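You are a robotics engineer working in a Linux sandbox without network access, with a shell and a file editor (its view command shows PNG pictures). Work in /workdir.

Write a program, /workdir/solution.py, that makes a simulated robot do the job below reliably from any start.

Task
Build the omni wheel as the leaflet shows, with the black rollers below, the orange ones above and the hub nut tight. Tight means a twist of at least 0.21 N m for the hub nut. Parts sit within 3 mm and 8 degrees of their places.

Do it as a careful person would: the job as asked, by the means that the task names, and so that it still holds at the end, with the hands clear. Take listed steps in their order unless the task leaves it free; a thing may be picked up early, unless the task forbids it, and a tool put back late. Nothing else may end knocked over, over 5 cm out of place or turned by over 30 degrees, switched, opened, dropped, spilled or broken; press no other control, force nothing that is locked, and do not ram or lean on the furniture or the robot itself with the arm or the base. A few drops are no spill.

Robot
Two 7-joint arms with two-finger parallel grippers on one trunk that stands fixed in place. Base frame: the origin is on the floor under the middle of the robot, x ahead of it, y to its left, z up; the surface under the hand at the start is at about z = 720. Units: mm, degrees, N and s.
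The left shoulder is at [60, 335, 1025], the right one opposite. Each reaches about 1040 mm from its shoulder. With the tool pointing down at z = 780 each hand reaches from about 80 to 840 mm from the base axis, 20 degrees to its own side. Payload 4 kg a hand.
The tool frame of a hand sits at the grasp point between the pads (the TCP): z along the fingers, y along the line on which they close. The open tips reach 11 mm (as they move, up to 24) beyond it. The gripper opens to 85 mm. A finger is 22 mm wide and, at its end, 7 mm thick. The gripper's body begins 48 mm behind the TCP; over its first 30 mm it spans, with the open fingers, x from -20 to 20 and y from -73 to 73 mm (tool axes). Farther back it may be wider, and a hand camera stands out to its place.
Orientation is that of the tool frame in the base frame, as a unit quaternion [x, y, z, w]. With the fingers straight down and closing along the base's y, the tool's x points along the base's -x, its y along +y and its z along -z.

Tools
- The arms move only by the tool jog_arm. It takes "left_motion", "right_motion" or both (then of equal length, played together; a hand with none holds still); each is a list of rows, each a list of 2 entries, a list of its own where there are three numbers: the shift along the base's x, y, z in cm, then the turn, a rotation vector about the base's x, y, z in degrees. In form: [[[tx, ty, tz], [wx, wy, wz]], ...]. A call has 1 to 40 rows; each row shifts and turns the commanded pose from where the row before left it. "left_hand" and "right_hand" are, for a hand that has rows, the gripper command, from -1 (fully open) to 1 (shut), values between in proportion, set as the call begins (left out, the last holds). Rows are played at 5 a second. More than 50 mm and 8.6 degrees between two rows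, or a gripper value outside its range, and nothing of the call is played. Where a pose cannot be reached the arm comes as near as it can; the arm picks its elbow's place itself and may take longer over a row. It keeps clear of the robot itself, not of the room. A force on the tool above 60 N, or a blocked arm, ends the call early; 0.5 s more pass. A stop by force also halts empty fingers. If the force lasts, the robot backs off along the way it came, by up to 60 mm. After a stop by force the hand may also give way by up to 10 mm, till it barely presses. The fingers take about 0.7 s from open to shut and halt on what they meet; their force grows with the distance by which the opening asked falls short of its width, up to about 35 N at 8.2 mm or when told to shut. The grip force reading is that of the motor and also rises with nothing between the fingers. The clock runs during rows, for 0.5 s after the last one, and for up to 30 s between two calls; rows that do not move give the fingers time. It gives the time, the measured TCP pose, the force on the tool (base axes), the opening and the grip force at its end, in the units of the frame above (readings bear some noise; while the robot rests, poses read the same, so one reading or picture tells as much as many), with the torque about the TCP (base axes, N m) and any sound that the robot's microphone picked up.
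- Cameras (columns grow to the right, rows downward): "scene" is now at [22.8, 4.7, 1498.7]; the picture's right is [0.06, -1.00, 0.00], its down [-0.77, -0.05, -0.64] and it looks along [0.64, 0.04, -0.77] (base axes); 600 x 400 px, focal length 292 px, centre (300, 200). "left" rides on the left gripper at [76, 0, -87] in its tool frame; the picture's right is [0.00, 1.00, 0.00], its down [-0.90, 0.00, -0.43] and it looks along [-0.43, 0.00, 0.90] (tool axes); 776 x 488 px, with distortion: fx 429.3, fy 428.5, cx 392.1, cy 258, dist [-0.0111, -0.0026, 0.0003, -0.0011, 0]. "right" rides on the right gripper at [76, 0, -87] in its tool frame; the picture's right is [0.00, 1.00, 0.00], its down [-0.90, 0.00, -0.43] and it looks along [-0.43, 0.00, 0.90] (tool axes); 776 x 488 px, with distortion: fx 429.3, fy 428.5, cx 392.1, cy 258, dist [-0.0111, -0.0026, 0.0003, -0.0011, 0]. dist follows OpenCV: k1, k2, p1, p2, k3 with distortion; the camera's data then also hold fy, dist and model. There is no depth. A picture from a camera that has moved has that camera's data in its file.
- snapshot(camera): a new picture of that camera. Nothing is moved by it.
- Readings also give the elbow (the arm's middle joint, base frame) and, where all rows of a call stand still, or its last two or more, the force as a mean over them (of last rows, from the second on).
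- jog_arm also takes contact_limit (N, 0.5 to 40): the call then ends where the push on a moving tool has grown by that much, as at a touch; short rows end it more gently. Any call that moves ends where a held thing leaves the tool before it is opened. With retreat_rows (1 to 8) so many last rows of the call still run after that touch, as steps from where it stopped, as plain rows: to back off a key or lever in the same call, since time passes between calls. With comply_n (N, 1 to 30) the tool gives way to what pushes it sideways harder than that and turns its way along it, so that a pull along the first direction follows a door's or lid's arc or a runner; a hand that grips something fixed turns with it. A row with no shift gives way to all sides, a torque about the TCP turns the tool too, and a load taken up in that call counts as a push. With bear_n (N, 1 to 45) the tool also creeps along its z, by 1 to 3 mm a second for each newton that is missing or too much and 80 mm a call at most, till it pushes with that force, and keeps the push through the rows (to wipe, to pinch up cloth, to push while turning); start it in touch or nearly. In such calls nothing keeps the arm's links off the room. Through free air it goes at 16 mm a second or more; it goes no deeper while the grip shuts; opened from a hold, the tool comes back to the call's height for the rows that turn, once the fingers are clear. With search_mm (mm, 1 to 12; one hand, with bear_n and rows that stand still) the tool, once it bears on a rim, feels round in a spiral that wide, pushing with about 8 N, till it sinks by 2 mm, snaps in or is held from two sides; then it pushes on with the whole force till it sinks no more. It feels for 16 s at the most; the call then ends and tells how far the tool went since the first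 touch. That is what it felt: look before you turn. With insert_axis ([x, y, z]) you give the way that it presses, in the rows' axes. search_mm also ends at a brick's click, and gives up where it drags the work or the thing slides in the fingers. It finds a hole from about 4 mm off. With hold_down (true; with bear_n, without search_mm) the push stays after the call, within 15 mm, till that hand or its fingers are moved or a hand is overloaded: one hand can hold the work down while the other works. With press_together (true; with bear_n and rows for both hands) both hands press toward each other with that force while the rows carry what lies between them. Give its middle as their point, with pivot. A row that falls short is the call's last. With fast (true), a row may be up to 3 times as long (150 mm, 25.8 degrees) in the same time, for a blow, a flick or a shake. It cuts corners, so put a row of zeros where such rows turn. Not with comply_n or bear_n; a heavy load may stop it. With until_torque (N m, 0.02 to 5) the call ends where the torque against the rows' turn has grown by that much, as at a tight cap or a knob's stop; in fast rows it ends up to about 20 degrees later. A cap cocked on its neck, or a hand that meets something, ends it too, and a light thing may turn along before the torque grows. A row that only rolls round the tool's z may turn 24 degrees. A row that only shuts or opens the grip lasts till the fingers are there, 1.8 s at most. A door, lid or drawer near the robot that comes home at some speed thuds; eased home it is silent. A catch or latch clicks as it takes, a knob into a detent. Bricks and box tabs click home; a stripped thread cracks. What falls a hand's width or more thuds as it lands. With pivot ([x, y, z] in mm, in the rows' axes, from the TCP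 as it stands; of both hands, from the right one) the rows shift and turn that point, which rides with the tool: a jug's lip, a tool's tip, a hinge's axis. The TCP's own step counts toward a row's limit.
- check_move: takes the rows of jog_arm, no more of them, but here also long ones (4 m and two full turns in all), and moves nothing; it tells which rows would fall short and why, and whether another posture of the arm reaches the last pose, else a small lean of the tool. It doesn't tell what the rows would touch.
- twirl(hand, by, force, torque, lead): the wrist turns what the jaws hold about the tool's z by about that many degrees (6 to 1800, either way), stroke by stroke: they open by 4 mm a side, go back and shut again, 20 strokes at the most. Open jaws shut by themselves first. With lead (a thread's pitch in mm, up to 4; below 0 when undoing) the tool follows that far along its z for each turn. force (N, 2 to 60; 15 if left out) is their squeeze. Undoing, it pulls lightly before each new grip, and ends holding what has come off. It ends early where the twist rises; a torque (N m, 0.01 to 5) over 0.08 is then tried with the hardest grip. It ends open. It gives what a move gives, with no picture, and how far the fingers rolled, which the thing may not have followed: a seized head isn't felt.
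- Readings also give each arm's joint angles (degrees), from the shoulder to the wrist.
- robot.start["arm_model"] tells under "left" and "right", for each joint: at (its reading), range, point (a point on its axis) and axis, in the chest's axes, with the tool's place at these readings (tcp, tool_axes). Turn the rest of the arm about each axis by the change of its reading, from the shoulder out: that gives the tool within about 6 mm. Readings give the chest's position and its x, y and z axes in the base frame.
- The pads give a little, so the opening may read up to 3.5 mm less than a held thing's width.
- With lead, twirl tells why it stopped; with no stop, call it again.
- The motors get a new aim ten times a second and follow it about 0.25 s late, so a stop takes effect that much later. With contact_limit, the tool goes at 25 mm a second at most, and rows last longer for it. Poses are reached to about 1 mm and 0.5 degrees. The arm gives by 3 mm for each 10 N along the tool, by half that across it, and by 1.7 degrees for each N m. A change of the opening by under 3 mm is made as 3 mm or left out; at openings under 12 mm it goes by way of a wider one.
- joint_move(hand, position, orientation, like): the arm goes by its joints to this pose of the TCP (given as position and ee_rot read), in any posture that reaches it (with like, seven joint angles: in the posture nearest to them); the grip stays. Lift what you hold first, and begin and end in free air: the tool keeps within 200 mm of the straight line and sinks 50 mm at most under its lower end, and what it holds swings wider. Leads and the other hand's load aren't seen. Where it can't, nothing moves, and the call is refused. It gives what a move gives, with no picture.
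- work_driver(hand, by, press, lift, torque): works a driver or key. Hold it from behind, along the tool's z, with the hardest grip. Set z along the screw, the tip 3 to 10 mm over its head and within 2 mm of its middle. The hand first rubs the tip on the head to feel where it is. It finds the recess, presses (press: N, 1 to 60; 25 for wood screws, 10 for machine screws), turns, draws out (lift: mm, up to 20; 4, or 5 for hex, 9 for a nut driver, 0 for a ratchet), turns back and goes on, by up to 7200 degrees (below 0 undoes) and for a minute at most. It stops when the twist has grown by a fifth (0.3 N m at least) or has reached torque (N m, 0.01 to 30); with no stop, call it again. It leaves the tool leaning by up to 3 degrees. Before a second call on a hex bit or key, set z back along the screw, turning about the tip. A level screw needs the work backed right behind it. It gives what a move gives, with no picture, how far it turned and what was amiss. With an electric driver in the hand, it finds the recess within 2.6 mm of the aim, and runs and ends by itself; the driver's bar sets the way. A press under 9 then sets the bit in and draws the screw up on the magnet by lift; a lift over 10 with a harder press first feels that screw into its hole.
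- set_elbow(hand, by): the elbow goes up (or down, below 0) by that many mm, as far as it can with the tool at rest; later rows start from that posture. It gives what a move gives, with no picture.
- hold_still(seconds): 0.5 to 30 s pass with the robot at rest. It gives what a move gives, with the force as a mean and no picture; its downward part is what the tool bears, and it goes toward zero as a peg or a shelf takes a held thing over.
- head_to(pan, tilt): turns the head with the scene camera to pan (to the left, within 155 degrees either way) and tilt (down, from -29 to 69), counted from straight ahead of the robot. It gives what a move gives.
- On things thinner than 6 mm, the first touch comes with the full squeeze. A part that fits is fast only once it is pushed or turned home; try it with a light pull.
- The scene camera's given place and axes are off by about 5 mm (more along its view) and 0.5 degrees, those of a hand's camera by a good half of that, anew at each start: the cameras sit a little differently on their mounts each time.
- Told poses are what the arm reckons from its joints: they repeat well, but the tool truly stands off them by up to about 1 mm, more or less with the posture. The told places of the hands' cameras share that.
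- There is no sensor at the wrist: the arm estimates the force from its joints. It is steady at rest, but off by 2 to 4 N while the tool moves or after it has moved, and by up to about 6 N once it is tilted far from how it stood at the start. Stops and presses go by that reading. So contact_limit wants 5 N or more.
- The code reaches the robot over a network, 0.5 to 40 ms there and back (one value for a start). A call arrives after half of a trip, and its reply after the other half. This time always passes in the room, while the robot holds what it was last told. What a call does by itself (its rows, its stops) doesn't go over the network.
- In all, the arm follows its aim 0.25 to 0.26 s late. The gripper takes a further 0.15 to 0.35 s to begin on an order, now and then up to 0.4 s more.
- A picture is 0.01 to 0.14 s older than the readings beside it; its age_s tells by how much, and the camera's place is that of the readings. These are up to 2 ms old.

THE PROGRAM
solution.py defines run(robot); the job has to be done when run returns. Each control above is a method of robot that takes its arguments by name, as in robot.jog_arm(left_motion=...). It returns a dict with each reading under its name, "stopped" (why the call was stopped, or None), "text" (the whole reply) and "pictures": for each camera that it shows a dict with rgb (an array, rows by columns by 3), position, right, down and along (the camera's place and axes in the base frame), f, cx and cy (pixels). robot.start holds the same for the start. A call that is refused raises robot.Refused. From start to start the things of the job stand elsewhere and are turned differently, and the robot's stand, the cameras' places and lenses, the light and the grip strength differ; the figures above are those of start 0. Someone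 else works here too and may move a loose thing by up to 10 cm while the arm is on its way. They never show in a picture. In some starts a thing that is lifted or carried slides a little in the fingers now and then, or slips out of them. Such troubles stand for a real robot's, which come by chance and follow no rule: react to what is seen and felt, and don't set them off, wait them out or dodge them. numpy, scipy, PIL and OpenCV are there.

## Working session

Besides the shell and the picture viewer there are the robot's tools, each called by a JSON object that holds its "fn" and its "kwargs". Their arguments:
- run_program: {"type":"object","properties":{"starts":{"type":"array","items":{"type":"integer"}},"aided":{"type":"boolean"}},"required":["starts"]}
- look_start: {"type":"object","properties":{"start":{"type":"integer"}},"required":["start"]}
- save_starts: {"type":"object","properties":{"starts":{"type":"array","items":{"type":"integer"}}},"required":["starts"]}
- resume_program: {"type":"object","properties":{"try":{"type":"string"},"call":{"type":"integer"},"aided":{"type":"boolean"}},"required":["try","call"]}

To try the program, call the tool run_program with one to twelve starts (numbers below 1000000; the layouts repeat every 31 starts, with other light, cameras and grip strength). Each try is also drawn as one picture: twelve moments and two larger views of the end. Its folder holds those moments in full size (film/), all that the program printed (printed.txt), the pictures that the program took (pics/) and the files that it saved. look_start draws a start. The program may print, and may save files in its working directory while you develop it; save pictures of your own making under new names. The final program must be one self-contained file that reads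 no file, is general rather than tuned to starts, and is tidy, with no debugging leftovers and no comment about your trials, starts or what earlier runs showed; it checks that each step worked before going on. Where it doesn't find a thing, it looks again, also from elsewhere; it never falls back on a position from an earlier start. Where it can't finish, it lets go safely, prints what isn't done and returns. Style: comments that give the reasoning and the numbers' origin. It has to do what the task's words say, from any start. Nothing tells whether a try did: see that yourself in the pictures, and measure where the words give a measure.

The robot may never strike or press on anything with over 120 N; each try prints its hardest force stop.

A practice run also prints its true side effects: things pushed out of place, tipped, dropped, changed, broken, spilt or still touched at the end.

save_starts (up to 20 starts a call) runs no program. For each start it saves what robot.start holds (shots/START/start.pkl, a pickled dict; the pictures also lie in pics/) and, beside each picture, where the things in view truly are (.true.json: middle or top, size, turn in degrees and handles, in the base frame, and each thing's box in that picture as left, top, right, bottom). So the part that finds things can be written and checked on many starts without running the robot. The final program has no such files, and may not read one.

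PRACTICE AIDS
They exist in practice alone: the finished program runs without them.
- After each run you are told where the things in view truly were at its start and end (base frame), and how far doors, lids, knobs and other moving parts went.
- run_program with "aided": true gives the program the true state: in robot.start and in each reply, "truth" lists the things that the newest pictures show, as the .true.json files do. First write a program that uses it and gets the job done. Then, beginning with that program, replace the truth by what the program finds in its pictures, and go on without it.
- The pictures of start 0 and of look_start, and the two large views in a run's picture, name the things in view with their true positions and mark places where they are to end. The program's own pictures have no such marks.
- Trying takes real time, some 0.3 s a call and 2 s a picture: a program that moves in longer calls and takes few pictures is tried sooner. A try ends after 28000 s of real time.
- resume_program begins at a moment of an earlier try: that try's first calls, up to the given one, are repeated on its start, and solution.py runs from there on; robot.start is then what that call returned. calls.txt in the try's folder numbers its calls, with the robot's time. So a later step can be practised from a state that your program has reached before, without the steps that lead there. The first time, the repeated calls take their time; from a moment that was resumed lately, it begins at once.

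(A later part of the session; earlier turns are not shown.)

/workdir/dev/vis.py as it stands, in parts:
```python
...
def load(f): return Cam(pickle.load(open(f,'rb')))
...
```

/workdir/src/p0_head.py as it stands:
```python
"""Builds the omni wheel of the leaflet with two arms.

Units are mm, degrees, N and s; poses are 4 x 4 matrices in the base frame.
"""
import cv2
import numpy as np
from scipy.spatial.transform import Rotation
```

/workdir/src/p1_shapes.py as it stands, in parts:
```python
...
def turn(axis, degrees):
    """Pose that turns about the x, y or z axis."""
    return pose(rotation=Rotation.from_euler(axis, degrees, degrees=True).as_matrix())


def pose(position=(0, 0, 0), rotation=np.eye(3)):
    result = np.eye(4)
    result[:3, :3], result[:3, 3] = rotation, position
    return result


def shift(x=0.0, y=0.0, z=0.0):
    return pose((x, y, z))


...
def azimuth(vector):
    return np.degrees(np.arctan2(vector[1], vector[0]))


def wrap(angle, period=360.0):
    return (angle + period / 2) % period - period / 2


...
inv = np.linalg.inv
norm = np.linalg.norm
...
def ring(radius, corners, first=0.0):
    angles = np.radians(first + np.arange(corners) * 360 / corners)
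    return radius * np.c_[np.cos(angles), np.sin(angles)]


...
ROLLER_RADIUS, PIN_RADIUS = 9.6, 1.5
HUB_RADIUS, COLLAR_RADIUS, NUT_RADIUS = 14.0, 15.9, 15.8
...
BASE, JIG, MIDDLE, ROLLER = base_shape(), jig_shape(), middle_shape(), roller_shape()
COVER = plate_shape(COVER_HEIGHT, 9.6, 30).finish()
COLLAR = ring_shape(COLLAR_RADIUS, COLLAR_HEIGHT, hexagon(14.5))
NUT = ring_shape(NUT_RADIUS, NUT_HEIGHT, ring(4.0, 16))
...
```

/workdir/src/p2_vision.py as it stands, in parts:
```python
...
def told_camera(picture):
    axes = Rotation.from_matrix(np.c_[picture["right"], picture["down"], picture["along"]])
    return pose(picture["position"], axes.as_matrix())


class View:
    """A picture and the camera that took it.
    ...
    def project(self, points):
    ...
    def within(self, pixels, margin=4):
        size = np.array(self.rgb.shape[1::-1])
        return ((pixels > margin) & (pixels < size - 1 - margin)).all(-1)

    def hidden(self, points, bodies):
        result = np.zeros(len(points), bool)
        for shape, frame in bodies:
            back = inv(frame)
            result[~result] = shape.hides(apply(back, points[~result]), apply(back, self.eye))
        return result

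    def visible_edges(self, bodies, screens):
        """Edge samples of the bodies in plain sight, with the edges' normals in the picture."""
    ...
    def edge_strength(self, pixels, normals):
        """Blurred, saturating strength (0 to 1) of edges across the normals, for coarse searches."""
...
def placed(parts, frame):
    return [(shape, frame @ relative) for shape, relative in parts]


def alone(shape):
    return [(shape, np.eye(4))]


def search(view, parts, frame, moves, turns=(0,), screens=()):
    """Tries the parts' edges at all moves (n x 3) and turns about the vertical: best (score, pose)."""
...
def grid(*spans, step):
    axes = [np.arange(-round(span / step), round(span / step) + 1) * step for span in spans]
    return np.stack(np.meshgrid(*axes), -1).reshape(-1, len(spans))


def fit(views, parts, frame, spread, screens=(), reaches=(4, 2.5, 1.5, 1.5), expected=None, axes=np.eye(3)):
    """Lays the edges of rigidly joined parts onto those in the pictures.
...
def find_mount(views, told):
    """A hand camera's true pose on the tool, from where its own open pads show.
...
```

```bash
cd /workdir && cat src/p2_vision.py dev/lib.py dev/base.py dev/t4.py
```

```text
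# ---------------------------------------------------------------- pictures

def told_camera(picture):
    axes = Rotation.from_matrix(np.c_[picture["right"], picture["down"], picture["along"]])
    return pose(picture["position"], axes.as_matrix())


class View:
    """A picture and the camera that took it.

    A hand camera is placed by the tool's pose and its measured `mount` on the tool, since
    its told place is several millimetres off.
    """

    def __init__(self, picture, tool=None, mount=None, opening=None):
        self.rgb = np.ascontiguousarray(picture["rgb"])
        self.smooth = cv2.GaussianBlur(self.rgb.astype(np.float32), (0, 0), 0.7)
        self.frame = told_camera(picture) if tool is None else tool @ mount
        self.focal = np.array([picture["f"], picture.get("fy", picture["f"])])
        self.centre = np.array([picture["cx"], picture["cy"]]) - 0.5  # pixel middles are whole numbers here
        self.dist = np.array(picture.get("dist", np.zeros(5)), float)
        self.tool, self.opening = tool, opening
        self.fingers = []
        if tool is not None:
            shape, drawn = finger_shape(opening)
            self.fingers = [(shape, tool @ drawn)]
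        self._slopes = None

    @property
    def eye(self):
        return self.frame[:3, 3]

    def project(self, points):
        local = (np.asarray(points, float) - self.eye) @ self.frame[:3, :3]
        depth = np.maximum(local[..., 2], 1.0)
        x, y = local[..., 0] / depth, local[..., 1] / depth
        k1, k2, p1, p2, k3 = self.dist
        r2 = np.minimum(x * x + y * y, 2.0)  # the lens model holds within the picture only
        gain = 1 + r2 * (k1 + r2 * (k2 + r2 * k3))
        return np.stack([x * gain + 2 * p1 * x * y + p2 * (r2 + 2 * x * x),
                         y * gain + p1 * (r2 + 2 * y * y) + 2 * p2 * x * y], -1) * self.focal + self.centre

    def on_level(self, pixels, z):
        """Where the pixels' rays meet the level plane at height z."""
        matrix = np.array([[self.focal[0], 0, self.centre[0]], [0, self.focal[1], self.centre[1]], [0, 0, 1]])
        flat = cv2.undistortPoints(np.array(pixels, float).reshape(-1, 1, 2), matrix, self.dist).reshape(-1, 2)
        rays = np.c_[flat, np.ones(len(flat))] @ self.frame[:3, :3].T
        return self.eye + rays * ((z - self.eye[2]) / np.minimum(rays[:, 2], -1e-3))[:, None]

    def within(self, pixels, margin=4):
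        size = np.array(self.rgb.shape[1::-1])
        return ((pixels > margin) & (pixels < size - 1 - margin)).all(-1)

    def hidden(self, points, bodies):
        result = np.zeros(len(points), bool)
        for shape, frame in bodies:
            back = inv(frame)
            result[~result] = shape.hides(apply(back, points[~result]), apply(back, self.eye))
        return result

    def visible_edges(self, bodies, screens):
        """Edge samples of the bodies in plain sight, with the edges' normals in the picture."""
        points, tangents = [], []
        for shape, frame in bodies:
            local, along = shape.edges(apply(inv(frame), self.eye))
            points.append(apply(frame, local))
            tangents.append(along @ frame[:3, :3].T)
        points, tangents = np.vstack(points), np.vstack(tangents)
        pixels = self.project(points)
        along = self.project(points + tangents) - pixels
        length = norm(along, axis=1)
        keep = self.within(pixels) & (length > 0.3 * np.median(length))  # not seen end on
        keep[keep] = ~self.hidden(points[keep], bodies + screens)
        return points[keep], along[keep, ::-1] * [1, -1] / length[keep, None]

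    def nearest_edges(self, pixels, normals, reach):
        """Offset (px) along each normal to the best colour step within reach, and a weight for it."""
        steps = np.arange(-reach - 1.5, reach + 1.51, 0.5)
        sideways = normals[:, ::-1] * [1, -1]
        spots = (pixels[:, None, None] + normals[:, None, None] * steps[:, None, None]
                 + sideways[:, None, None] * np.array([-1.2, 0, 1.2])[:, None])
        spots = spots.reshape(len(pixels), -1, 2).astype(np.float32)
        colours = cv2.remap(self.smooth, spots, None, cv2.INTER_CUBIC, borderMode=cv2.BORDER_REPLICATE)
        colours = colours.reshape(len(pixels), len(steps), 3, 3).mean(2)
        slope = norm(colours[:, 2:] - colours[:, :-2], axis=2)
        before, here, after, steps = slope[:, :-2], slope[:, 1:-1], slope[:, 2:], steps[2:-2]
        merit = np.where((here >= before) & (here > after), np.sqrt(here) * np.exp(-(steps / reach) ** 2), 0)
        best = np.arange(len(pixels)), merit.argmax(1)
        bend = np.minimum(before[best] - 2 * here[best] + after[best], -1e-6)
        offsets = steps[best[1]] + np.clip(0.25 * (before[best] - after[best]) / bend, -0.25, 0.25)
        # Grain makes steps of up to 3 levels a pixel; from 13 on it is surely an edge.
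        return offsets, np.clip((here[best] - 3) / 10, 0, 1) * (merit[best] > 0)

    def edge_strength(self, pixels, normals):
        """Blurred, saturating strength (0 to 1) of edges across the normals, for coarse searches."""
        if self._slopes is None:
            dx, dy = (cv2.Sobel(self.smooth, -1, *order, scale=1 / 8) for order in ((1, 0), (0, 1)))
            total = norm(np.sqrt(dx ** 2 + dy ** 2), axis=2)
            across = [norm(dx * np.cos(angle) + dy * np.sin(angle), axis=2) for angle in np.arange(8) * np.pi / 8]
            self._slopes = np.stack([cv2.GaussianBlur(np.clip((total - 2) / 10, 0, 1) * (slope / (total + 1e-6)) ** 4,
                                                      (0, 0), 1.0) for slope in across])
        layer = np.round(np.arctan2(normals[:, 1], normals[:, 0]) / np.pi * 8).astype(int) % 8
        spots = np.clip(np.round(pixels).astype(int), 0, np.array(self.rgb.shape[1::-1]) - 1)
        return self._slopes[layer, spots[..., 1], spots[..., 0]]


def placed(parts, frame):
    return [(shape, frame @ relative) for shape, relative in parts]


def alone(shape):
    return [(shape, np.eye(4))]


def search(view, parts, frame, moves, turns=(0,), screens=()):
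    """Tries the parts' edges at all moves (n x 3) and turns about the vertical: best (score, pose)."""
    best = 0.0, frame
    for angle in turns:
        trial = pose(frame[:3, 3], (turn("z", angle) @ frame)[:3, :3])
        points, normals = view.visible_edges(placed(parts, trial), list(screens))
        if len(points) < 20:
            continue
        stride = 1 + len(points) // 300
        scores = view.edge_strength(view.project(points[::stride] + moves[:, None]), normals[::stride]).mean(1)
        if scores.max() > best[0]:
            best = scores.max(), shift(*moves[scores.argmax()]) @ trial
    return best


def grid(*spans, step):
    axes = [np.arange(-round(span / step), round(span / step) + 1) * step for span in spans]
    return np.stack(np.meshgrid(*axes), -1).reshape(-1, len(spans))


def fit(views, parts, frame, spread, screens=(), reaches=(4, 2.5, 1.5, 1.5), expected=None, axes=np.eye(3)):
    """Lays the edges of rigidly joined parts onto those in the pictures.

    `spread` is how far the pose may be expected to differ from `expected` (else from the first
    guess): three shifts and three turns along `axes`. Returns the pose and the share of the
    visible edges that were found within a pixel.
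    """
    expected = frame if expected is None else expected
    stiffness = np.diag(1 / np.array(spread, float) ** 2)
    share = 0.0
    for reach in reaches:
        rows, offsets, weights = [], [], []
        for view in views:
            points, normals = view.visible_edges(placed(parts, frame), list(screens))
            if len(points) < 12:
                continue
            pixels = view.project(points)
            offset, weight = view.nearest_edges(pixels, normals, reach)
            motions = [*axes.T, *(np.cross(np.radians(axis), points - frame[:3, 3]) for axis in axes.T)]
            rows.append(np.stack([((view.project(points + 0.01 * motion) - pixels) * normals).sum(1) / 0.01
                                  for motion in motions], 1))
            offsets.append(offset)
            weights.append(weight)
        if not rows:
            return frame, 0.0
        rows, offsets, weights = np.vstack(rows), np.concatenate(offsets), np.concatenate(weights)
        strayed = np.r_[(frame[:3, 3] - expected[:3, 3]) @ axes, turn_between(expected, frame) @ axes]
        step = np.zeros(6)
        for _ in range(8):
            # Neighbouring samples err together, so each counts as good to one pixel only.
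            robust = weights / (1 + ((offsets - rows @ step) / (reach / 3)) ** 2)
            step = np.linalg.solve(rows.T @ (rows * robust[:, None]) + stiffness,
                                   rows.T @ (robust * offsets) - stiffness @ strayed)
        share = np.mean((abs(offsets - rows @ step) < 1) * np.minimum(3 * weights, 1))
        frame = pose(frame[:3, 3] + axes @ step[:3], spin(axes @ step[3:]) @ frame[:3, :3])
    return frame, share


def find_mount(views, told):
    """A hand camera's true pose on the tool, from where its own open pads show.

    The views are all treated as taken from one tool pose, so that only the pads agree.
    """
    pads = [pad_shape(views[0].opening)]
    # A camera is said to sit about 3 mm off, more along its view: search three to four times that.
    moves = (grid(9, 9, 0, step=0.6)[:, None] + grid(0, 0, 13, step=1.3)).reshape(-1, 3) @ told[:3, :3].T
    scores = np.zeros(len(moves))
    for view in views:
        view.frame = told
        points, normals = view.visible_edges(pads, [])
        for some in np.array_split(np.arange(len(moves)), 20):
            scores[some] += view.edge_strength(view.project(points[::2] + moves[some, None]), normals[::2]).mean(1)
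    seen, share = fit(views, pads, shift(*moves[scores.argmax()]), (20, 20, 20, 0.15, 0.15, 0.15))
    return inv(seen) @ told, share

import pickle,glob,sys,os
exec(open('/workdir/src/p0_head.py').read()+open('/workdir/src/p1_shapes.py').read()+open('/workdir/src/p2_vision.py').read())
np.set_printoptions(suppress=True,linewidth=170,precision=2)
NOM=pose((76.3,0,-86.5),np.c_[[0,1,0],[-np.cos(np.radians(25.5)),0,-np.sin(np.radians(25.5))],[-np.sin(np.radians(25.5)),0,np.cos(np.radians(25.5))]])
def loadv(fn,mount=None):
    d=pickle.load(open(fn,'rb')); t=d['tool']
    if t is not None and len(t)==2: t=pose(t[0],told_camera(d)[:3,:3]@NOM[:3,:3].T)
    if mount is None: mount=d.get('mount',NOM)
    return View(d,t,mount,d['opening'])
def six(T): return np.r_[T[:3,3],Rotation.from_matrix(T[:3,:3]).as_rotvec(degrees=True)]
def draw(v,groups,screens=(),sc=2,box=None,label=''):
    uvs=[v.project(v.visible_edges(g,list(screens))[0]) for g in groups]
    if box is None:
        a=np.vstack(uvs); box=np.r_[np.clip(a.min(0)-15,0,None),np.minimum(a.max(0)+15,[776,488])].astype(int)
    box=np.array(box); im=v.rgb[box[1]:box[3],box[0]:box[2]].astype(float); im=(255*np.clip(im/np.percentile(im,99.5),0,1)**.75).astype(np.uint8)
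    im=cv2.resize(im,None,fx=sc,fy=sc,interpolation=cv2.INTER_CUBIC)
    for uv,col in zip(uvs,[(255,0,0),(255,255,0),(0,255,255),(255,0,255)]*3):
        for p in (uv-box[:2]+.5)*sc-.5:
            if sc>=2: cv2.circle(im,(int(round(p[0])),int(round(p[1]))),1,col,-1)
            elif 0<=p[0]<im.shape[1]-1 and 0<=p[1]<im.shape[0]-1: im[int(round(p[1])),int(round(p[0]))]=col
    cv2.putText(im,label,(4,14),0,0.5,(255,255,0),1)
    return im
def save(fn,rows):
    rs=[]
    for r in rows:
        h=max(i.shape[0] for i in r); rs.append(np.hstack([np.pad(i,((0,h-i.shape[0]),(0,0),(0,0))) for i in r]))
    w=max(r.shape[1] for r in rs); cv2.imwrite(fn,np.vstack([np.pad(r,((0,0),(0,w-r.shape[1]),(0,0))) for r in rs])[:,:,::-1])
import numpy as np, cv2, pickle
from scipy.spatial.transform import Rotation as Rot
DOWN=np.array([[-1.,0,0],[0,1,0],[0,0,-1]])
VERB=False
CAM_P=np.array([76.,0,-87])
def Rz(a): return Rot.from_euler('z',a,degrees=True).as_matrix()
def Ry(a): return Rot.from_euler('y',a,degrees=True).as_matrix()
def Rx(a): return Rot.from_euler('x',a,degrees=True).as_matrix()
class H:
    def __init__(s,robot):
        s.r=robot; s.last=dict(robot.start); s.n=0
        s.cmd={h:s.pose(h) for h in('left','right')}
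    def pose(s,h):
        return np.array(s.last[h+'_position'],float), Rot.from_quat(s.last[h+'_ee_rot']).as_matrix()
    def upd(s,o):
        s.last.update(o); return o
    def rows(s,h,p,R,step=45,turn=8,frm=None):
        p0,R0=frm or s.pose(h)
        d=np.array(p,float)-p0; w=Rot.from_matrix(R@R0.T).as_rotvec(degrees=True)
        n=int(max(1,np.ceil(np.linalg.norm(d)/step),np.ceil(np.linalg.norm(w)/turn)))
        return [[list(d/n/10),list(w/n)]]*n
    def go(s,h,p,R=None,grip=None,step=45,turn=8,still=0,**kw):
        if R is None: R=s.pose(h)[1]
        rows=s.rows(h,p,R,step,turn)+[[[0,0,0],[0,0,0]]]*still
        while rows:
            a={h+'_motion':rows[:40]}; rows=rows[40:]
            if grip is not None: a[h+'_hand']=grip
            o=s.upd(s.r.jog_arm(**a,**kw))
            if o['stopped']: print('STOP',o['stopped']); break
        pp,RR=s.pose(h)
        if np.linalg.norm(pp-p)>2 or VERB: print(h,'t',o['time'],'at',pp,'err',np.round(pp-p,1),'rot err',np.round(Rot.from_matrix(RR@R.T).as_rotvec(degrees=True),2),'F',o[h+'_wrist_force'],'open',o[h+'_opening'],'J',o[h+'_joint angles'])
        return o
    def snap(s,c,name=None):
        o=s.r.snapshot(camera=c); p=o['pictures'][c]
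        if name:
            d=dict(p); d['tool']=s.pose(c) if c!='scene' else None; d['opening']=s.last.get(c+'_opening')
            pickle.dump(d,open(name+'.pkl','wb')); cv2.imwrite(name+'.png',np.ascontiguousarray(p['rgb'][:,:,::-1]))
        return p
    def look(s,h,target,dist,pitch,yaw=0,name=None):
        # pitch: camera axis from vertical, toward +x turned by yaw
        R=Rz(yaw)@Ry(-(pitch-25.6))@DOWN
        al=R@np.array([-0.432,0,0.902])
        p=np.array(target,float)-al*dist-R@CAM_P
        s.go(h,p,R); return s.snap(h,name)
import sys; sys.path.insert(0,'dev')
from lib import *
import json,collections
S=collections.defaultdict(list); W=[]
for s in range(20):
    st=pickle.load(open(f'shots/{s}/start.pkl','rb'))
    for cam in('left','right','scene'):
        v=View(st['pictures'][cam]); L=np.log(cv2.GaussianBlur(v.rgb.astype(np.float32),(0,0),1.0)+8)
        F=np.dstack([L[...,0]-L[...,1],L[...,2]-L[...,1],L.mean(2)])
        g=(F[...,0]<-.15)&(F[...,1]<.05)&(F[...,1]>-.5); m=np.median(F[g],0); S['mat '+('scene' if cam=='scene' else 'hand')].append(m)
        if cam=='scene': continue
        for t in json.load(open(f'shots/{s}/pics/000_{cam}.true.json'))['things']:
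            b=t['box']; 
            if b[3]>320 and not (270<b[0] and b[2]<520): continue
            cx,cy=(b[0]+b[2])/2,(b[1]+b[3])/2; w,h=(b[2]-b[0])*.27,(b[3]-b[1])*.27
            S[t['name']]+=list((F[int(cy-h):int(cy+h)+1,int(cx-w):int(cx+w)+1]-m).reshape(-1,3))
        uv=v.project([[420,y,720] for y in range(-300,300,20)]); uv=uv[v.within(uv)].astype(int); S['table']+=list(F[uv[:,1],uv[:,0]]-m)
for k,a in S.items(): print(k.ljust(14),len(a),*np.percentile(a,[3,25,50,75,97],axis=0).T)
st=pickle.load(open('shots/4/start.pkl','rb')); v=View(st['pictures']['scene']); print(v.on_level([[517,335],[420,155],[48,297]],720))
```

```bash
cd /workdir && sed -i "s/            b=t\['box'\]; /            if 'box' not in t: continue\n            b=t['box']/" dev/t4.py && python3 dev/t4.py; cat shots/4/pics/000_right.true.json | head -c 2500; nproc; free -g
```

```text
mat hand       40 [-0.4  -0.37 -0.35 -0.31 -0.27] [-0.27 -0.24 -0.21 -0.19 -0.15] [4.53 4.69 4.76 4.82 4.93]
black roller   44486 [0.31 0.36 0.37 0.38 0.39] [0.15 0.2  0.21 0.22 0.23] [-1.15 -0.73 -0.6  -0.49 -0.34]
orange roller  42438 [0.55 0.94 0.98 1.   1.03] [-0.64 -0.58 -0.52 -0.44 -0.16] [-0.53 -0.22 -0.08  0.    0.29]
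middle plate   32993 [-0.37 -0.18 -0.15 -0.14 -0.07] [0.47 0.69 0.71 0.73 0.9 ] [-1.01 -0.46 -0.29 -0.23 -0.14]
table          829 [0.46 0.5  0.52 0.53 0.55] [-0.15 -0.11 -0.09 -0.07 -0.04] [0.19 0.31 0.38 0.44 0.56]
cover plate    38255 [0.13 0.34 0.36 0.36 0.37] [0.07 0.17 0.19 0.19 0.2 ] [-0.56  0.15  0.29  0.34  0.38]
mat scene      20 [-0.39 -0.36 -0.34 -0.32 -0.26] [-0.28 -0.25 -0.21 -0.19 -0.15] [4.54 4.66 4.72 4.83 4.93]
hub nut        1827 [0.16 0.34 0.35 0.36 0.38] [0.14 0.19 0.2  0.21 0.23] [-1.41 -0.85 -0.67 -0.63 -0.59]
thrust collar  672 [0.48 1.16 1.41 1.46 1.54] [-0.09 -0.    0.02  0.04  0.05] [-1.14 -0.68 -0.49 -0.42 -0.33]
[[ 261.15 -560.02  720.  ]
 [ 998.84 -460.99  720.  ]
 [ 260.73  763.64  720.  ]]
{"time_s": 0.0, "things": [{"name": "black roller", "centre": [565.0, 215.0, 750.0], "size": [19.0, 36.0, 19.0], "yaw": -90.0, "tilt": 0, "foot_top_z": [740.0, 759.0]}, {"name": "black roller", "centre": [565.0, 275.0, 750.0], "size": [19.0, 36.0, 19.0], "yaw": -90.0, "tilt": 0, "foot_top_z": [740.0, 759.0]}, {"name": "black roller", "centre": [565.0, 335.0, 750.0], "size": [19.0, 36.0, 19.0], "yaw": -90.0, "tilt": 0, "foot_top_z": [740.0, 759.0]}, {"name": "black roller", "centre": [637.0, 215.0, 750.0], "size": [19.0, 36.0, 19.0], "yaw": -90.0, "tilt": 0, "foot_top_z": [740.0, 759.0], "box": [778, 272, 806, 309]}, {"name": "black roller", "centre": [637.0, 275.0, 750.0], "size": [19.0, 36.0, 19.0], "yaw": -90.0, "tilt": 0, "foot_top_z": [740.0, 759.0]}, {"name": "black roller", "centre": [637.0, 335.0, 750.0], "size": [19.0, 36.0, 19.0], "yaw": -90.0, "tilt": 0, "foot_top_z": [740.0, 759.0]}, {"name": "orange roller", "centre": [565.0, -35.0, 750.0], "size": [19.0, 36.0, 19.0], "yaw": -90.0, "tilt": 0, "foot_top_z": [740.0, 759.0], "box": [507, 190, 534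, 235]}, {"name": "orange roller", "centre": [565.0, -95.0, 750.0], "size": [19.0, 36.0, 19.0], "yaw": -90.0, "tilt": 0, "foot_top_z": [740.0, 759.0], "box": [432, 190, 457, 235]}, {"name": "orange roller", "centre": [565.0, -155.0, 750.0], "size": [19.0, 36.0, 19.0], "yaw": -90.0, "tilt": 0, "foot_top_z": [740.0, 759.0], "box": [356, 191, 381, 235]}, {"name": "orange roller", "centre": [637.0, -35.0, 750.0], "size": [19.0, 36.0, 19.0], "yaw": -90.0, "tilt": 0, "foot_top_z": [740.0, 759.0], "box": [498, 273, 522, 311]}, {"name": "orange roller", "centre": [637.0, -95.0, 750.0], "size": [19.0, 36.0, 19.0], "yaw": -90.0, "tilt": 0, "foot_top_z": [740.0, 759.0], "box": [429, 273, 452, 312]}, {"name": "orange roller", "centre": [637.0, -155.0, 750.0], "size": [19.0, 36.0, 19.0], "yaw": -90.0, "tilt": 0, "foot_top_z": [740.0, 759.0], "box": [359, 274, 383, 312]}, {"name": "middle plate", "centre": [747.0, 270.0, 752.0], "size": [97.0, 97.0, 25.0], "yaw": -90.0, "tilt": 0, "foot_top_z": [740.0, 765.0], "box": [747, 343, 806, 434]}, {"name": "cover plate", "centre": [747.0, -90.0, 748.0], "size": [97.0, 93.0, 16.0], "yaw": -90.0, "tilt": 0, "foot_top_z": [740.0, 756.0], "box": [390, 346, 490, 424]}, {"name": "thrust collar", "centre": [762.0, 138.0, 744.0], "size": [32.0, 32.0, 9.0], "yaw": -90.0, "tilt": 0, "foot_top_z": [740.0, 749.0], "box": [652, 382, 685, 411]}, {"name": "hub nut", "centre": [762.0, 42.0, 742
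               total        used        free      shared  buff/cache   available
Mem:               3           0           3           0           0           3
Swap:              0           0           0
```

View /workdir/shots/4/pics/000_scene.png

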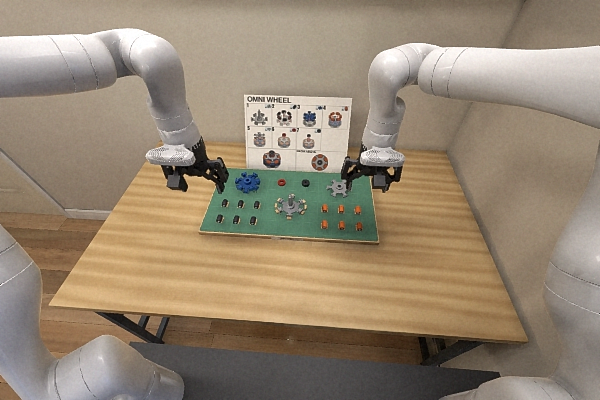

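View /workdir/shots/4/pics/000_right.png

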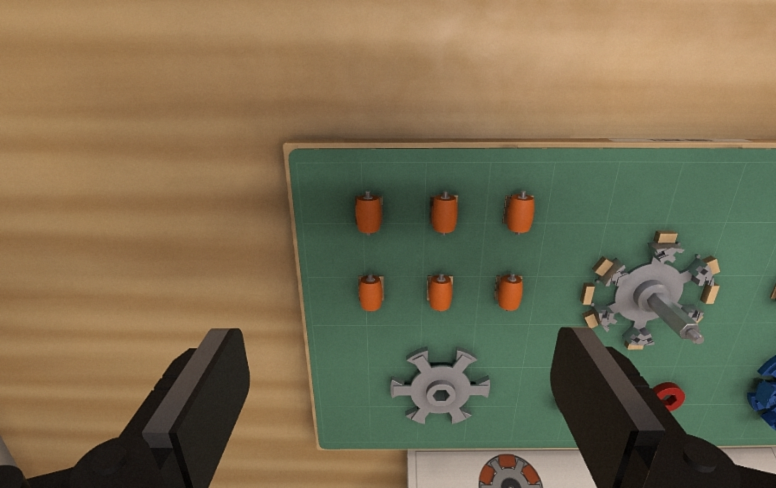

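```bash
cd /workdir && python3 - <<'E'
import pickle,pprint
st=pickle.load(open('shots/0/start.pkl','rb'))
pprint.pprint(st['arm_model'],width=200,compact=True)
print([k for k in st])
E
cat dev/t3.py; python3 dev/t3.py; cat runs/007_start8/printed.txt | cut -c1-220 | head -40
```

```text
{'left': {'at': [-5.23, 10.65, -30.2, 89.66, 5.42, 81.09, 154.69],
          'axis': [[0.0, 0.0, -1.0], [-0.0912, 0.9958, 0.0], [0.1841, 0.0169, 0.9828], [0.4136, 0.9057, -0.093], [0.8928, -0.4234, -0.1538], [0.4286, 0.9035, 0.0003], [0.0011, -0.0001, -1.0]],
          'point': [[60.0, 330.0, -128.4], [59.5, 335.4, 0.0], [97.7, 345.2, 206.8], [133.7, 343.0, 414.1], [317.2, 249.0, 382.6], [411.7, 204.0, 366.3], [411.8, 203.8, 198.9]],
          'range': [[-175.0, 175.0], [-126.0, 126.0], [-175.0, 175.0], [2.0, 145.0], [-175.0, 175.0], [-117.0, 117.0], [-175.0, 175.0]],
          'slides': [False, False, False, False, False, False, False],
          'tcp': [411.9, 203.8, 56.8],
          'tool_axes': [[-1.0, 0.0011, -0.0011], [0.0011, 1.0, -0.0001], [0.0011, -0.0001, -1.0]]},
 'right': {'at': [-28.82, 28.69, -63.97, 82.61, 25.74, 84.41, 145.22],
           'axis': [[0.0, 0.0, 1.0], [0.482, 0.8762, 0.0], [-0.4206, 0.2314, -0.8772], [-0.4791, 0.7645, 0.4314], [-0.8181, -0.5669, 0.0962], [-0.5697, 0.8219, -0.0011], [-0.0016, 0.0001, 1.0]],
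           'point': [[60.0, -330.0, -128.4], [57.4, -334.7, 0.0], [142.8, -389.0, 184.6], [228.3, -432.8, 371.9], [395.7, -309.7, 354.6], [482.3, -249.5, 344.4], [482.5, -249.4, 176.9]],
           'range': [[-175.0, 175.0], [-126.0, 126.0], [-175.0, 175.0], [2.0, 145.0], [-175.0, 175.0], [-117.0, 117.0], [-175.0, 175.0]],
           'slides': [False, False, False, False, False, False, False],
           'tcp': [482.7, -249.5, 34.9],
           'tool_axes': [[-1.0, 0.0009, -0.0016], [0.0009, 1.0, -0.0001], [0.0016, -0.0001, -1.0]]}}
['stopped', 'text', 'time', 'left_position', 'left_ee_rot', 'left_wrist_force', 'left_moment', 'left_opening', 'left_finger_force', 'left_joint angles', 'left_elbow', 'right_position', 'right_ee_rot', 'right_wrist_force', 'right_moment', 'right_opening', 'right_finger_force', 'right_joint angles', 'right_elbow', 'chest position', 'chest axes', 'head pan, tilt', 'pictures', 'arm_model']
import sys; sys.path.insert(0,'dev')
from lib import *
DOWN=turn('y',180)
def surf(poly,z0,z1):
    P=[]
    for a,b in zip(poly,np.roll(poly,-1,0)):
        for t in np.linspace(0,1,max(2,int(norm(b-a)))):
            for z in np.linspace(z0,z1,max(2,int(z1-z0))): P.append([*(a+t*(b-a)),z])
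    return np.array(P)
shaft=np.r_[surf(hexagon(14),14,SHAFT_TOP),surf(ring(3.4,12),SHAFT_TOP,STUD_TOP)]
G=grid(70,70,step=.7); r=norm(G,axis=1)
def top(mask,z): return np.c_[G[mask],np.full(mask.sum(),z)]
blk=top((abs(G[:,0])<9.1)&(G[:,1]>51.4-1.3)&(G[:,1]<58.3),7)
low=np.r_[top((r<29.5)&(r>14),3.7),surf(ring(14,40),4,13),top((G[:,1]>30)&(abs(G[:,0])<20),0)]
olow=np.r_[top((r<29.5)&(r>14)|((abs(G[:,0])<5.5)&(G[:,1]<46)&(G[:,1]>0)),25),surf(ring(14,40),25,39)]
F,dr=finger_shape(23.5)
def clr(P,tool): return F.distance(apply(inv(tool@dr),P)).min()
print('phi theta a d | black: shaft low block | orange: shaft low   (release with axle 1 below post top)')
for phi in(0,15,25,30,35,40):
  for th in(0,4,8,12,16):
    for a,d in ((11,4),) if phi==0 else ((7,4.5),):
        grip=shift(-(11-a),0,tip_reach(19)-d)  # roller in the tool frame
        o=turn('x',-th)@turn('y',phi)@DOWN
        res=[]
        for z,rot,sets in((13.4,0,(shaft,low,blk)),(38,30,(shaft,olow))):
            tool=shift(0,40,z)@o@inv(grip)
            res+= [clr(apply(turn('z',rot),P) if P is shaft else P,tool) for P in sets]
        print(phi,th,a,d,np.array(res))
phi theta a d | black: shaft low block | orange: shaft low   (release with axle 1 below post top)
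0 0 11 4 [-11.87   3.75   2.59   2.09   2.37]
0 4 11 4 [-6.98  5.52  1.32  5.65  4.16]
0 8 11 4 [-2.29  5.78  0.01  8.52  5.74]
0 12 11 4 [ 1.63  4.81 -1.02  8.63  5.49]
0 16 11 4 [ 5.54  3.7  -2.06  8.86  5.42]
15 0 7 4.5 [-6.41  2.25  0.43  2.6   1.5 ]
15 4 7 4.5 [-5.11  3.68 -0.63  6.11  2.69]
15 8 7 4.5 [-1.79  3.71 -1.52  8.33  4.18]
15 12 7 4.5 [ 2.16  2.63 -2.27  8.36  5.27]
15 16 7 4.5 [ 6.12  1.84 -3.07  8.52  5.03]
25 0 7 4.5 [-4.25  2.02 -0.28  3.96  1.48]
25 4 7 4.5 [-2.74  2.81 -1.1   7.36  2.05]
25 8 7 4.5 [ 0.24  2.81 -2.06  8.18  3.46]
25 12 7 4.5 [ 3.95  1.96 -2.7   8.14  4.11]
25 16 7 4.5 [ 7.68  1.12 -3.45  8.23  3.57]
30 0 7 4.5 [-2.05  1.99 -0.51  4.92  1.47]
30 4 7 4.5 [-1.2   2.48 -1.38  8.24  2.03]
30 8 7 4.5 [ 1.6   2.52 -2.15  8.06  3.15]
30 12 7 4.5 [ 5.15  1.69 -2.95  7.95  3.67]
30 16 7 4.5 [ 7.67  0.78 -3.45  8.13  2.88]
35 0 7 4.5 [ 0.26  1.63 -0.67  6.06  1.46]
35 4 7 4.5 [ 1.13  2.26 -1.64  8.25  2.  ]
35 8 7 4.5 [ 2.96  2.33 -2.35  7.95  2.71]
35 12 7 4.5 [ 6.56  1.34 -2.95  7.91  3.67]
35 16 7 4.5 [ 7.66  0.61 -3.45  7.92  2.88]
40 0 7 4.5 [ 2.19  1.38 -0.75  6.95  1.46]
40 4 7 4.5 [ 3.28  1.91 -1.66  8.18  1.96]
40 8 7 4.5 [ 4.6   1.98 -2.51  7.89  2.27]
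40 12 7 4.5 [ 7.42  1.24 -3.19  7.7   3.62]
40 16 7 4.5 [ 7.64  0.5  -3.45  7.64  2.88]
[642. -10. 752.]
right t 49.6 at [643.  -91.7 853.2] err [ 1.  -1.7  1.2] rot err [0.   0.   0.11] F [0.0, 1.6, -0.5] open 23.0 J [4.9, 60.8, -46.2, 57.0, 40.5, 76.1, 136.6]
[[0, 0, 0], [0, 0, 0]] 1 51.1 [642.7, -89.5, 851.4] [-0.001, 1.0, 0.0, 0.0] [0.9, 0.0, -0.5]
[[0, 0, 0], [0, 0, 0]] 3 52.2 [642.8, -89.7, 851.8] [-0.001, 1.0, 0.0, 0.0] [0.9, 0.1, -0.5]
[[0.02, 0, 0], [0, 0, 0]] 1 52.9 [642.8, -89.7, 851.7] [-0.001, 1.0, 0.0, 0.0] [0.9, 0.1, -0.5]
[[0.02, 0, 0], [0, 0, 0]] 1 53.6 [642.8, -89.7, 851.7] [-0.001, 1.0, 0.0, 0.0] [0.9, 0.2, -0.6]
[[0.02, 0, 0], [0, 0, 0]] 1 54.3 [642.8, -89.7, 851.7] [-0.001, 1.0, 0.0, 0.0] [0.9, 0.1, -0.5]
[[0.05, 0, 0], [0, 0, 0]] 1 55.0 [643.8, -89.5, 852.0] [-0.001, 1.0, 0.0, 0.0] [0.8, 0.9, -0.8]
[[-0.05, 0, 0], [0, 0, 0]] 1 55.7 [643.8, -89.6, 851.9] [-0.001, 1.0, 0.0, 0.0] [0.9, 0.9, -0.9]
[[0, 0.03, 0], [0, 0, 0]] 1 56.4 [643.8, -89.6, 852.0] [-0.001, 1.0, 0.0, 0.0] [0.9, 0.8, -0.8]
[[0, 0, -0.03], [0, 0, 0]] 1 57.1 [643.8, -89.6, 852.0] [-0.001, 1.0, 0.0, 0.0] [0.8, 0.9, -0.8]
[[0, 0, 0], [0, 0, 0.3]] 1 57.9 [642.5, -89.9, 851.9] [-0.005, 1.0, 0.0, 0.0] [0.9, 1.1, -0.4]
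[[0, 0, 0], [0, 0.3, 0]] 1 58.6 [642.8, -89.5, 852.1] [-0.005, 1.0, 0.0, -0.004] [0.8, 2.5, -0.2]
[[0, 0, -1], [0, 0, 0]] 1 59.3 [643.2, -90.4, 842.1] [-0.005, 1.0, -0.001, -0.004] [-1.6, 4.2, 0.4]
[[0, 0, 0], [0, 0, 0]] 1 60.0 [643.2, -90.3, 842.3] [-0.005, 1.0, 0.0, -0.004] [-1.6, 4.2, 0.4]
[[0, 0, 1], [0, 0, 0]] 3 61.1 [642.7, -89.6, 851.8] [-0.005, 1.0, 0.0, -0.004] [-1.2, 3.0, -0.5]
[[0, 0, 0], [0, 0, 0]] 1 61.8 [642.7, -89.6, 851.7] [-0.005, 1.0, 0.0, -0.004] [-1.2, 2.9, -0.6]
tip 58 axis dist 23.3 z 58.90000000000005 22.6 stopped in row 31 (right hand): the force on the tool changed by as much as was asked; the commanded pose now lies on the row's line, as far along as the tool got [0.3, -0.6
tip 48 axis dist 30.4 z 48.59999999999998 22.6 stopped in row 27 (right hand): the force on the tool changed by as much as was asked; the commanded pose now lies on the row's line, as far along as the tool got [-1.6, -1.
tip 38 axis dist 31.9 z 38.2 22.6 stopped in row 33 (right hand): the force on the tool changed by as much as was asked; the commanded pose now lies on the row's line, as far along as the tool got [-1.3, 0.0, -1.4] None
tip 28 axis dist 39.4 z 28.999999999999954 23.0 stopped in row 34 (right hand): the force on the tool changed by as much as was asked; the commanded pose now lies on the row's line, as far along as the tool got [0.8, 1.2
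tip 18 axis dist 41.9 z 18.900000000000045 22.6 stopped in row 40 (right hand): the force on the tool changed by as much as was asked; the commanded pose now lies on the row's line, as far along as the tool got [-0.2, 0.
.5]
left_ee_rot: [0.0, 1.0, 0.0, 0.002]
left_wrist_force: [0.6, 0.1, 0.4]
left_moment: [-0.14, 0.18, -0.13]
left_opening: 85.0
left_finger_force: 0.0
left_joint angles: [-44.2, 42.9, -82.0, 103.2, 44.4, 74.9, 130.8]
left_elbow: [254.0, 534.0, 1337.0]
right_position: [642.2, -51.9, 783.2]
right_ee_rot: [0.001, 1.0, 0.002, -0.002]
right_wrist_force: [-0.2, 0.4, -1.1]
right_moment: [-0.04, 0.08, -0.1]
right_opening: 22.6
right_finger_force: 0.0
right_joint angles: [9.4, 67.2, -44.1, 55.5, 42.5, 70.8, 133.2]
right_elbow: [442.1, -274.0, 1192.2]
right joints allow a turn about the tool's z of: [350.0, -50.0]
chest position: [0.2, 0.1, 1024.8]
```

```bash
cd /workdir && python3 - <<'E'
import re
s=open('src/p2_vision.py').read()
old=s[s.index('def search('):s.index('def grid(')]
new='''def search(view, parts, trials, moves, screens=()):
    """Tries the parts' edges in all trial poses, each at all moves (n x 3); returns the best pose."""
    best, best_score = trials[0], 0.0
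    for trial in trials:
        points, normals = view.visible_edges(placed(parts, trial), list(screens))
        if len(points) < 20:
            continue
        stride = 1 + len(points) // 300
        scores = view.edge_strength(view.project(points[::stride] + moves[:, None]), normals[::stride]).mean(1)
        if scores.max() > best_score:
            best, best_score = shift(*moves[scores.argmax()]) @ trial, scores.max()
    return best


'''
s=s.replace(old,new)
open('src/p2_vision.py','w').write(s)
E
cat > src/p3_things.py <<'E'


# ---------------------------------------------------------------- finding things

@dataclass(frozen=True, eq=False)
class Kind:
    """A kind of part. Its frame has z up as it lies on the mat; a roller's axle is along x."""
    name: str
    parts: list       # shapes, with their poses in that frame
    colour: tuple     # middle of its colour, see View.colours
    shades: tuple     # range of its brightness
    rest: float       # height of the origin over what it lies on
    patch: tuple      # height and radius of the disc that its colour fills
    period: float     # the turn after which it looks the same; 0 if it is round
    width: float = 0  # between the pads
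    grip: float = 0   # height of the pads' lowest point over the origin


# Colours are medians over pictures in all kinds of light. The pads reach 4.5 mm past a roller's
# axle, and stay 1 to 3 mm above the face round a hub or below a ring.
NEUTRAL, DARK, LIGHT = (0.36, 0.2), (-2.5, -0.25), (-0.25, 0.9)
LYING = [(ROLLER, turn("y", 90))]
BLACK_ROLLER = Kind("black roller", LYING, NEUTRAL, DARK, ROLLER_RADIUS, (2, 10), 180, 2 * ROLLER_RADIUS, -4.5)
ORANGE_ROLLER = replace(BLACK_ROLLER, name="orange roller", colour=(0.98, -0.52), shades=(-1.2, 0.6))
BASE_PLATE = Kind("spindle plate", alone(BASE), NEUTRAL, LIGHT, 0, (4, 29), 60)
MIDDLE_PLATE = Kind("middle plate", alone(MIDDLE), (-0.15, 0.71), (-1.6, 0.4), 0, (14, 40), 60, 2 * HUB_RADIUS, 13.5)
COVER_PLATE = Kind("cover plate", alone(COVER), NEUTRAL, LIGHT, 0, (10, 29), 60, 2 * HUB_RADIUS, 10.6)
THRUST_COLLAR = Kind("thrust collar", alone(COLLAR), (1.41, 0.02), (-1.6, 0.2), 0, (7, 16), 60, 2 * COLLAR_RADIUS, 1.5)
HUB_NUT = Kind("hub nut", alone(NUT), NEUTRAL, DARK, 0, (10, 16), 0, 2 * NUT_RADIUS, 3.5)
LOOSE_KINDS = BLACK_ROLLER, ORANGE_ROLLER, MIDDLE_PLATE, COVER_PLATE, THRUST_COLLAR, HUB_NUT


@dataclass(eq=False)
class Thing:
    kind: Kind
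    frame: np.ndarray
    share: float = 1.0  # of its edges that were found

    @property
    def place(self):
        return self.frame[:3, 3]

    @property
    def bodies(self):
        return placed(self.kind.parts, self.frame)


def patches(view, kind, level):
    """Places over the given level where the kind's colour fills a disc of its size."""
    scale, half = 1.5, 260  # a map of 1.5 mm cells that holds all that a hand camera sees sharply enough
    height, radius = kind.patch
    middle = view.on_level([view.centre], level + kind.rest + height)[0]
    plan = middle + grid(half * scale, half * scale, 0, step=scale).reshape(2 * half + 1, -1, 3)
    # The nearest other colour (orange from red) lies 0.7 away, the mat 0.41 from neutral.
    mask = ((norm(view.colours[..., :2] - kind.colour, axis=2) < (0.17 if kind.colour == NEUTRAL else 0.33))
            & (view.colours[..., 2] > kind.shades[0]) & (view.colours[..., 2] < kind.shades[1]) & ~view.finger_mask)
    filled = cv2.remap(mask.astype(np.float32), view.project(plan).astype(np.float32), None, cv2.INTER_LINEAR)
    disc = cv2.getStructuringElement(cv2.MORPH_ELLIPSE, (2 * round(radius / scale) + 1,) * 2)
    filled = cv2.GaussianBlur(cv2.filter2D(filled, -1, disc / disc.sum()), (0, 0), radius / scale / 3)
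    peaks = (filled > 0.4) & (filled >= cv2.dilate(filled, np.ones_like(disc)))
    return plan[peaks][np.argsort(-filled[peaks])] - [0, 0, height]


def recognise(view, kind, place, screens=(), rise=1.0):
    """Fits a part that stands upright near the place, its height known to about `rise`."""
    screens = view.fingers + list(screens)
    angles = np.arange(0, kind.period, kind.period / 15) if kind.period else [0]
    reach = 3 + kind.patch[1] / 4  # how far a patch's middle strays through shading and slant
    frame = search(view, kind.parts, [shift(*place) @ turn("z", angle) for angle in angles],
                   grid(reach, reach, 0, step=reach / 8), screens)
    spread = (5, 5, rise, 0.2, 0.2, 10 if kind.period else 0.01)
    return Thing(kind, *fit([view], kind.parts, frame, spread, screens))
E
python3 - <<'E'
s=open('/workdir/src/p2_vision.py').read()
s=s.replace('''        self._slopes = None

    @property
    def eye(self):
        return self.frame[:3, 3]
''','''
    @property
    def eye(self):
        return self.frame[:3, 3]

    @cached_property
    def colours(self):
        """Log red over green, log blue over green and log brightness, less those of the green mat.

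        That takes out the light and the camera's colour cast.
        """
        logs = np.log(self.smooth + 8)  # 8: keeps the grain of dark pixels small
        values = np.dstack([logs[..., 0] - logs[..., 1], logs[..., 2] - logs[..., 1], logs.mean(2)])
        usual = np.array([-0.35, -0.21, 4.76])  # the mat, over many lights
        green = norm(values[..., :2] - usual[:2], axis=2) < 0.2
        return values - (np.median(values[green], 0) if green.mean() > 0.01 else usual)

    @cached_property
    def finger_mask(self):
        rows, columns = self.rgb.shape[:2]
        pixels = np.mgrid[2:rows:4, 2:columns:4][::-1].transpose(1, 2, 0)
        covered = self.hidden(self.eye + 500 * self.rays(pixels), self.fingers).reshape(pixels.shape[:2])
        return cv2.resize(cv2.dilate(covered.astype(np.uint8), None), (columns, rows)) > 0

    @cached_property
    def slopes(self):
        """Blurred, saturating strength (0 to 1) of edges in eight directions."""
        dx, dy = (cv2.Sobel(self.smooth, -1, *order, scale=1 / 8) for order in ((1, 0), (0, 1)))
        total = norm(np.sqrt(dx ** 2 + dy ** 2), axis=2)
        across = [norm(dx * np.cos(angle) + dy * np.sin(angle), axis=2) for angle in np.arange(8) * np.pi / 8]
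        return np.stack([cv2.GaussianBlur(np.clip((total - 2) / 10, 0, 1) * (slope / (total + 1e-6)) ** 4, (0, 0), 1.0)
                         for slope in across])
''')
old=s[s.index('    def on_level('):s.index('    def within(')]
s=s.replace(old,'''    def rays(self, pixels):
        matrix = np.array([[self.focal[0], 0, self.centre[0]], [0, self.focal[1], self.centre[1]], [0, 0, 1]])
        flat = cv2.undistortPoints(np.array(pixels, float).reshape(-1, 1, 2), matrix, self.dist).reshape(-1, 2)
        return np.c_[flat, np.ones(len(flat))] @ self.frame[:3, :3].T

    def on_level(self, pixels, z):
        """Where the pixels' rays meet the level plane at height z."""
        rays = self.rays(pixels)
        return self.eye + rays * ((z - self.eye[2]) / np.minimum(rays[:, 2], -1e-3))[:, None]

''')
old=s[s.index('        """Blurred, saturating strength (0 to 1) of edges across the normals'):s.index('        layer = np.round(')]
s=s.replace(old,'').replace('self._slopes[layer','self.slopes[layer')
open('/workdir/src/p2_vision.py','w').write(s)
h=open('/workdir/src/p0_head.py').read().replace('import cv2','from dataclasses import dataclass, replace\nfrom functools import cached_property\n\nimport cv2')
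open('/workdir/src/p0_head.py','w').write(h)
l=open('/workdir/dev/lib.py').read().replace("open('/workdir/src/p2_vision.py').read())","open('/workdir/src/p2_vision.py').read()+open('/workdir/src/p3_things.py').read())")
open('/workdir/dev/lib.py','w').write(l)
E
cat > dev/t5.py <<'E'
import sys; sys.path.insert(0,'dev')
from lib import *
import json,time,collections
R=collections.defaultdict(list)
for s in range(0,20,2):
    st=pickle.load(open(f'shots/{s}/start.pkl','rb'))
    for cam in('left','right'):
        t0=time.time()
        p=st['pictures'][cam]; tool=pose(st[cam+'_position'],Rotation.from_quat(st[cam+'_ee_rot']).as_matrix())
        told=inv(tool)@told_camera(p)
        m,sh=find_mount([View(p,tool,told,st[cam+'_opening'])],told)
        v=View(p,tool,m,st[cam+'_opening'])
        T=json.load(open(f'shots/{s}/pics/000_{cam}.true.json'))['things']; n=0
        for k in LOOSE_KINDS+(BASE_PLATE,):
            for c in patches(v,k,740):
                if c[0]>850: continue
                th=recognise(v,k,c); n+=1
                d,t=min(((norm(np.array(t['centre'][:2])-th.place[:2]),t) for t in T if 'centre' in t),key=lambda a:a[0])
                R[k.name,t['name'] if d<15 else 'none'].append((th.share,d,abs(wrap(azimuth(th.frame[:,0]),k.period or 1))))
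        print(s,cam,'mount',(m-told)[:3,3],round(sh,2),n,round(time.time()-t0,1))
for k,a in sorted(R.items()): print(k,len(a),*np.percentile(a,[0,10,50,90,100],axis=0).T)
E
python3 dev/t5.py
```

```text
0 left mount [-1.77 -0.97  1.98] 0.96 16 1.4
0 right mount [-1.35 -0.87  0.93] 0.97 15 2.1
2 left mount [ 1.84 -1.67  3.02] 0.96 22 2.2
2 right mount [-2.26  0.78 -0.4 ] 0.98 15 2.0
4 left mount [-0.93 -0.77 -0.26] 0.98 25 2.4
4 right mount [-1.84 -2.8   1.53] 0.93 10 1.6
6 left mount [-0.77 -0.25  0.88] 0.96 18 1.7
6 right mount [ 1.63  2.14 -5.32] 0.97 16 2.0
8 left mount [-4.91 -0.5   8.59] 0.94 17 1.7
8 right mount [-1.9  -2.01 -3.73] 0.97 17 1.9
10 left mount [-1.63 -0.23 -1.19] 0.99 15 1.7
10 right mount [ 0.4   1.65 -1.92] 0.99 20 2.2
12 left mount [-2.66 -3.61 -3.5 ] 0.97 18 2.0
12 right mount [-3.24  0.66  6.3 ] 0.91 26 2.3
14 left mount [-1.03 -0.83 -0.87] 0.97 23 2.2
14 right mount [-4.45  0.08  6.3 ] 1.0 11 1.7
16 left mount [-0.26  1.09 -2.5 ] 0.99 19 1.8
16 right mount [ 1.96 -0.12 -2.8 ] 0.99 23 2.2
18 left mount [ 0.09 -1.85  3.86] 1.0 22 2.1
18 right mount [ 1.67  1.62 -0.46] 0.98 21 2.1
('black roller', 'black roller') 85 [0.67 0.73 0.8  0.88 0.93] [0.21 0.34 1.31 3.37 4.35] [0.02 0.11 0.56 4.07 7.59]
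('black roller', 'hub nut') 8 [0.44 0.45 0.47 0.59 0.66] [0.89 3.3  5.87 7.05 7.12] [48.24 48.85 55.94 66.89 68.37]
('black roller', 'none') 8 [0.47 0.5  0.56 0.63 0.64] [ 91.06  94.   101.37 104.94 107.96] [57.12 62.03 67.24 77.64 86.04]
('cover plate', 'cover plate') 15 [0.28 0.56 0.86 0.91 0.92] [ 0.58  0.86  2.02  6.37 10.05] [ 0.    0.05  0.18  2.26 15.64]
('cover plate', 'none') 23 [0.24 0.38 0.5  0.58 0.61] [ 90.76  97.2  122.89 124.18 124.66] [ 2.78 13.36 28.95 29.63 29.93]
('hub nut', 'black roller') 84 [0.38 0.41 0.49 0.57 0.7 ] [0.06 0.96 3.78 6.86 9.49] [0. 0. 0. 0. 0.]
('hub nut', 'hub nut') 6 [0.8  0.8  0.83 0.83 0.83] [0.64 0.93 2.41 3.75 4.08] [0. 0. 0. 0. 0.]
('hub nut', 'none') 1 [0.59 0.59 0.59 0.59 0.59] [104.07 104.07 104.07 104.07 104.07] [0. 0. 0. 0. 0.]
('middle plate', 'middle plate') 16 [0.48 0.7  0.82 0.85 0.87] [0.62 0.88 1.6  4.23 9.09] [ 0.02  0.04  0.14  1.41 11.81]
('middle plate', 'none') 1 [0.31 0.31 0.31 0.31 0.31] [18.22 18.22 18.22 18.22 18.22] [4.34 4.34 4.34 4.34 4.34]
('orange roller', 'orange roller') 81 [0.65 0.71 0.82 0.88 0.92] [0.08 0.59 1.45 3.31 5.18] [ 0.    0.07  0.42  1.06 29.5 ]
('spindle plate', 'cover plate') 14 [0.27 0.34 0.37 0.42 0.43] [ 3.23  3.88  4.87  8.37 11.79] [25.97 29.13 29.76 29.97 30.  ]
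('spindle plate', 'none') 19 [0.45 0.78 0.82 0.87 0.9 ] [120.19 122.47 124.43 124.9  125.09] [0.01 0.02 0.12 0.29 9.78]
('thrust collar', 'thrust collar') 8 [0.98 0.98 0.99 1.   1.  ] [0.59 0.64 2.99 4.65 5.43] [0.27 0.41 1.65 4.06 5.12]
```

```bash
cd /workdir && python3 - <<'E'
import cv2,numpy as np,json
ims=[]
for s in (0,1,2,3,4,5,6,7,8):
    im=cv2.imread(f'shots/{s}/pics/000_scene.png'); cv2.putText(im,str(s),(5,20),0,.7,(0,255,255),2); ims.append(im)
cv2.imwrite('pics/scenes.png',np.vstack([np.hstack(ims[i:i+3]) for i in (0,3,6)]))
E
```

```text
(no output)
```

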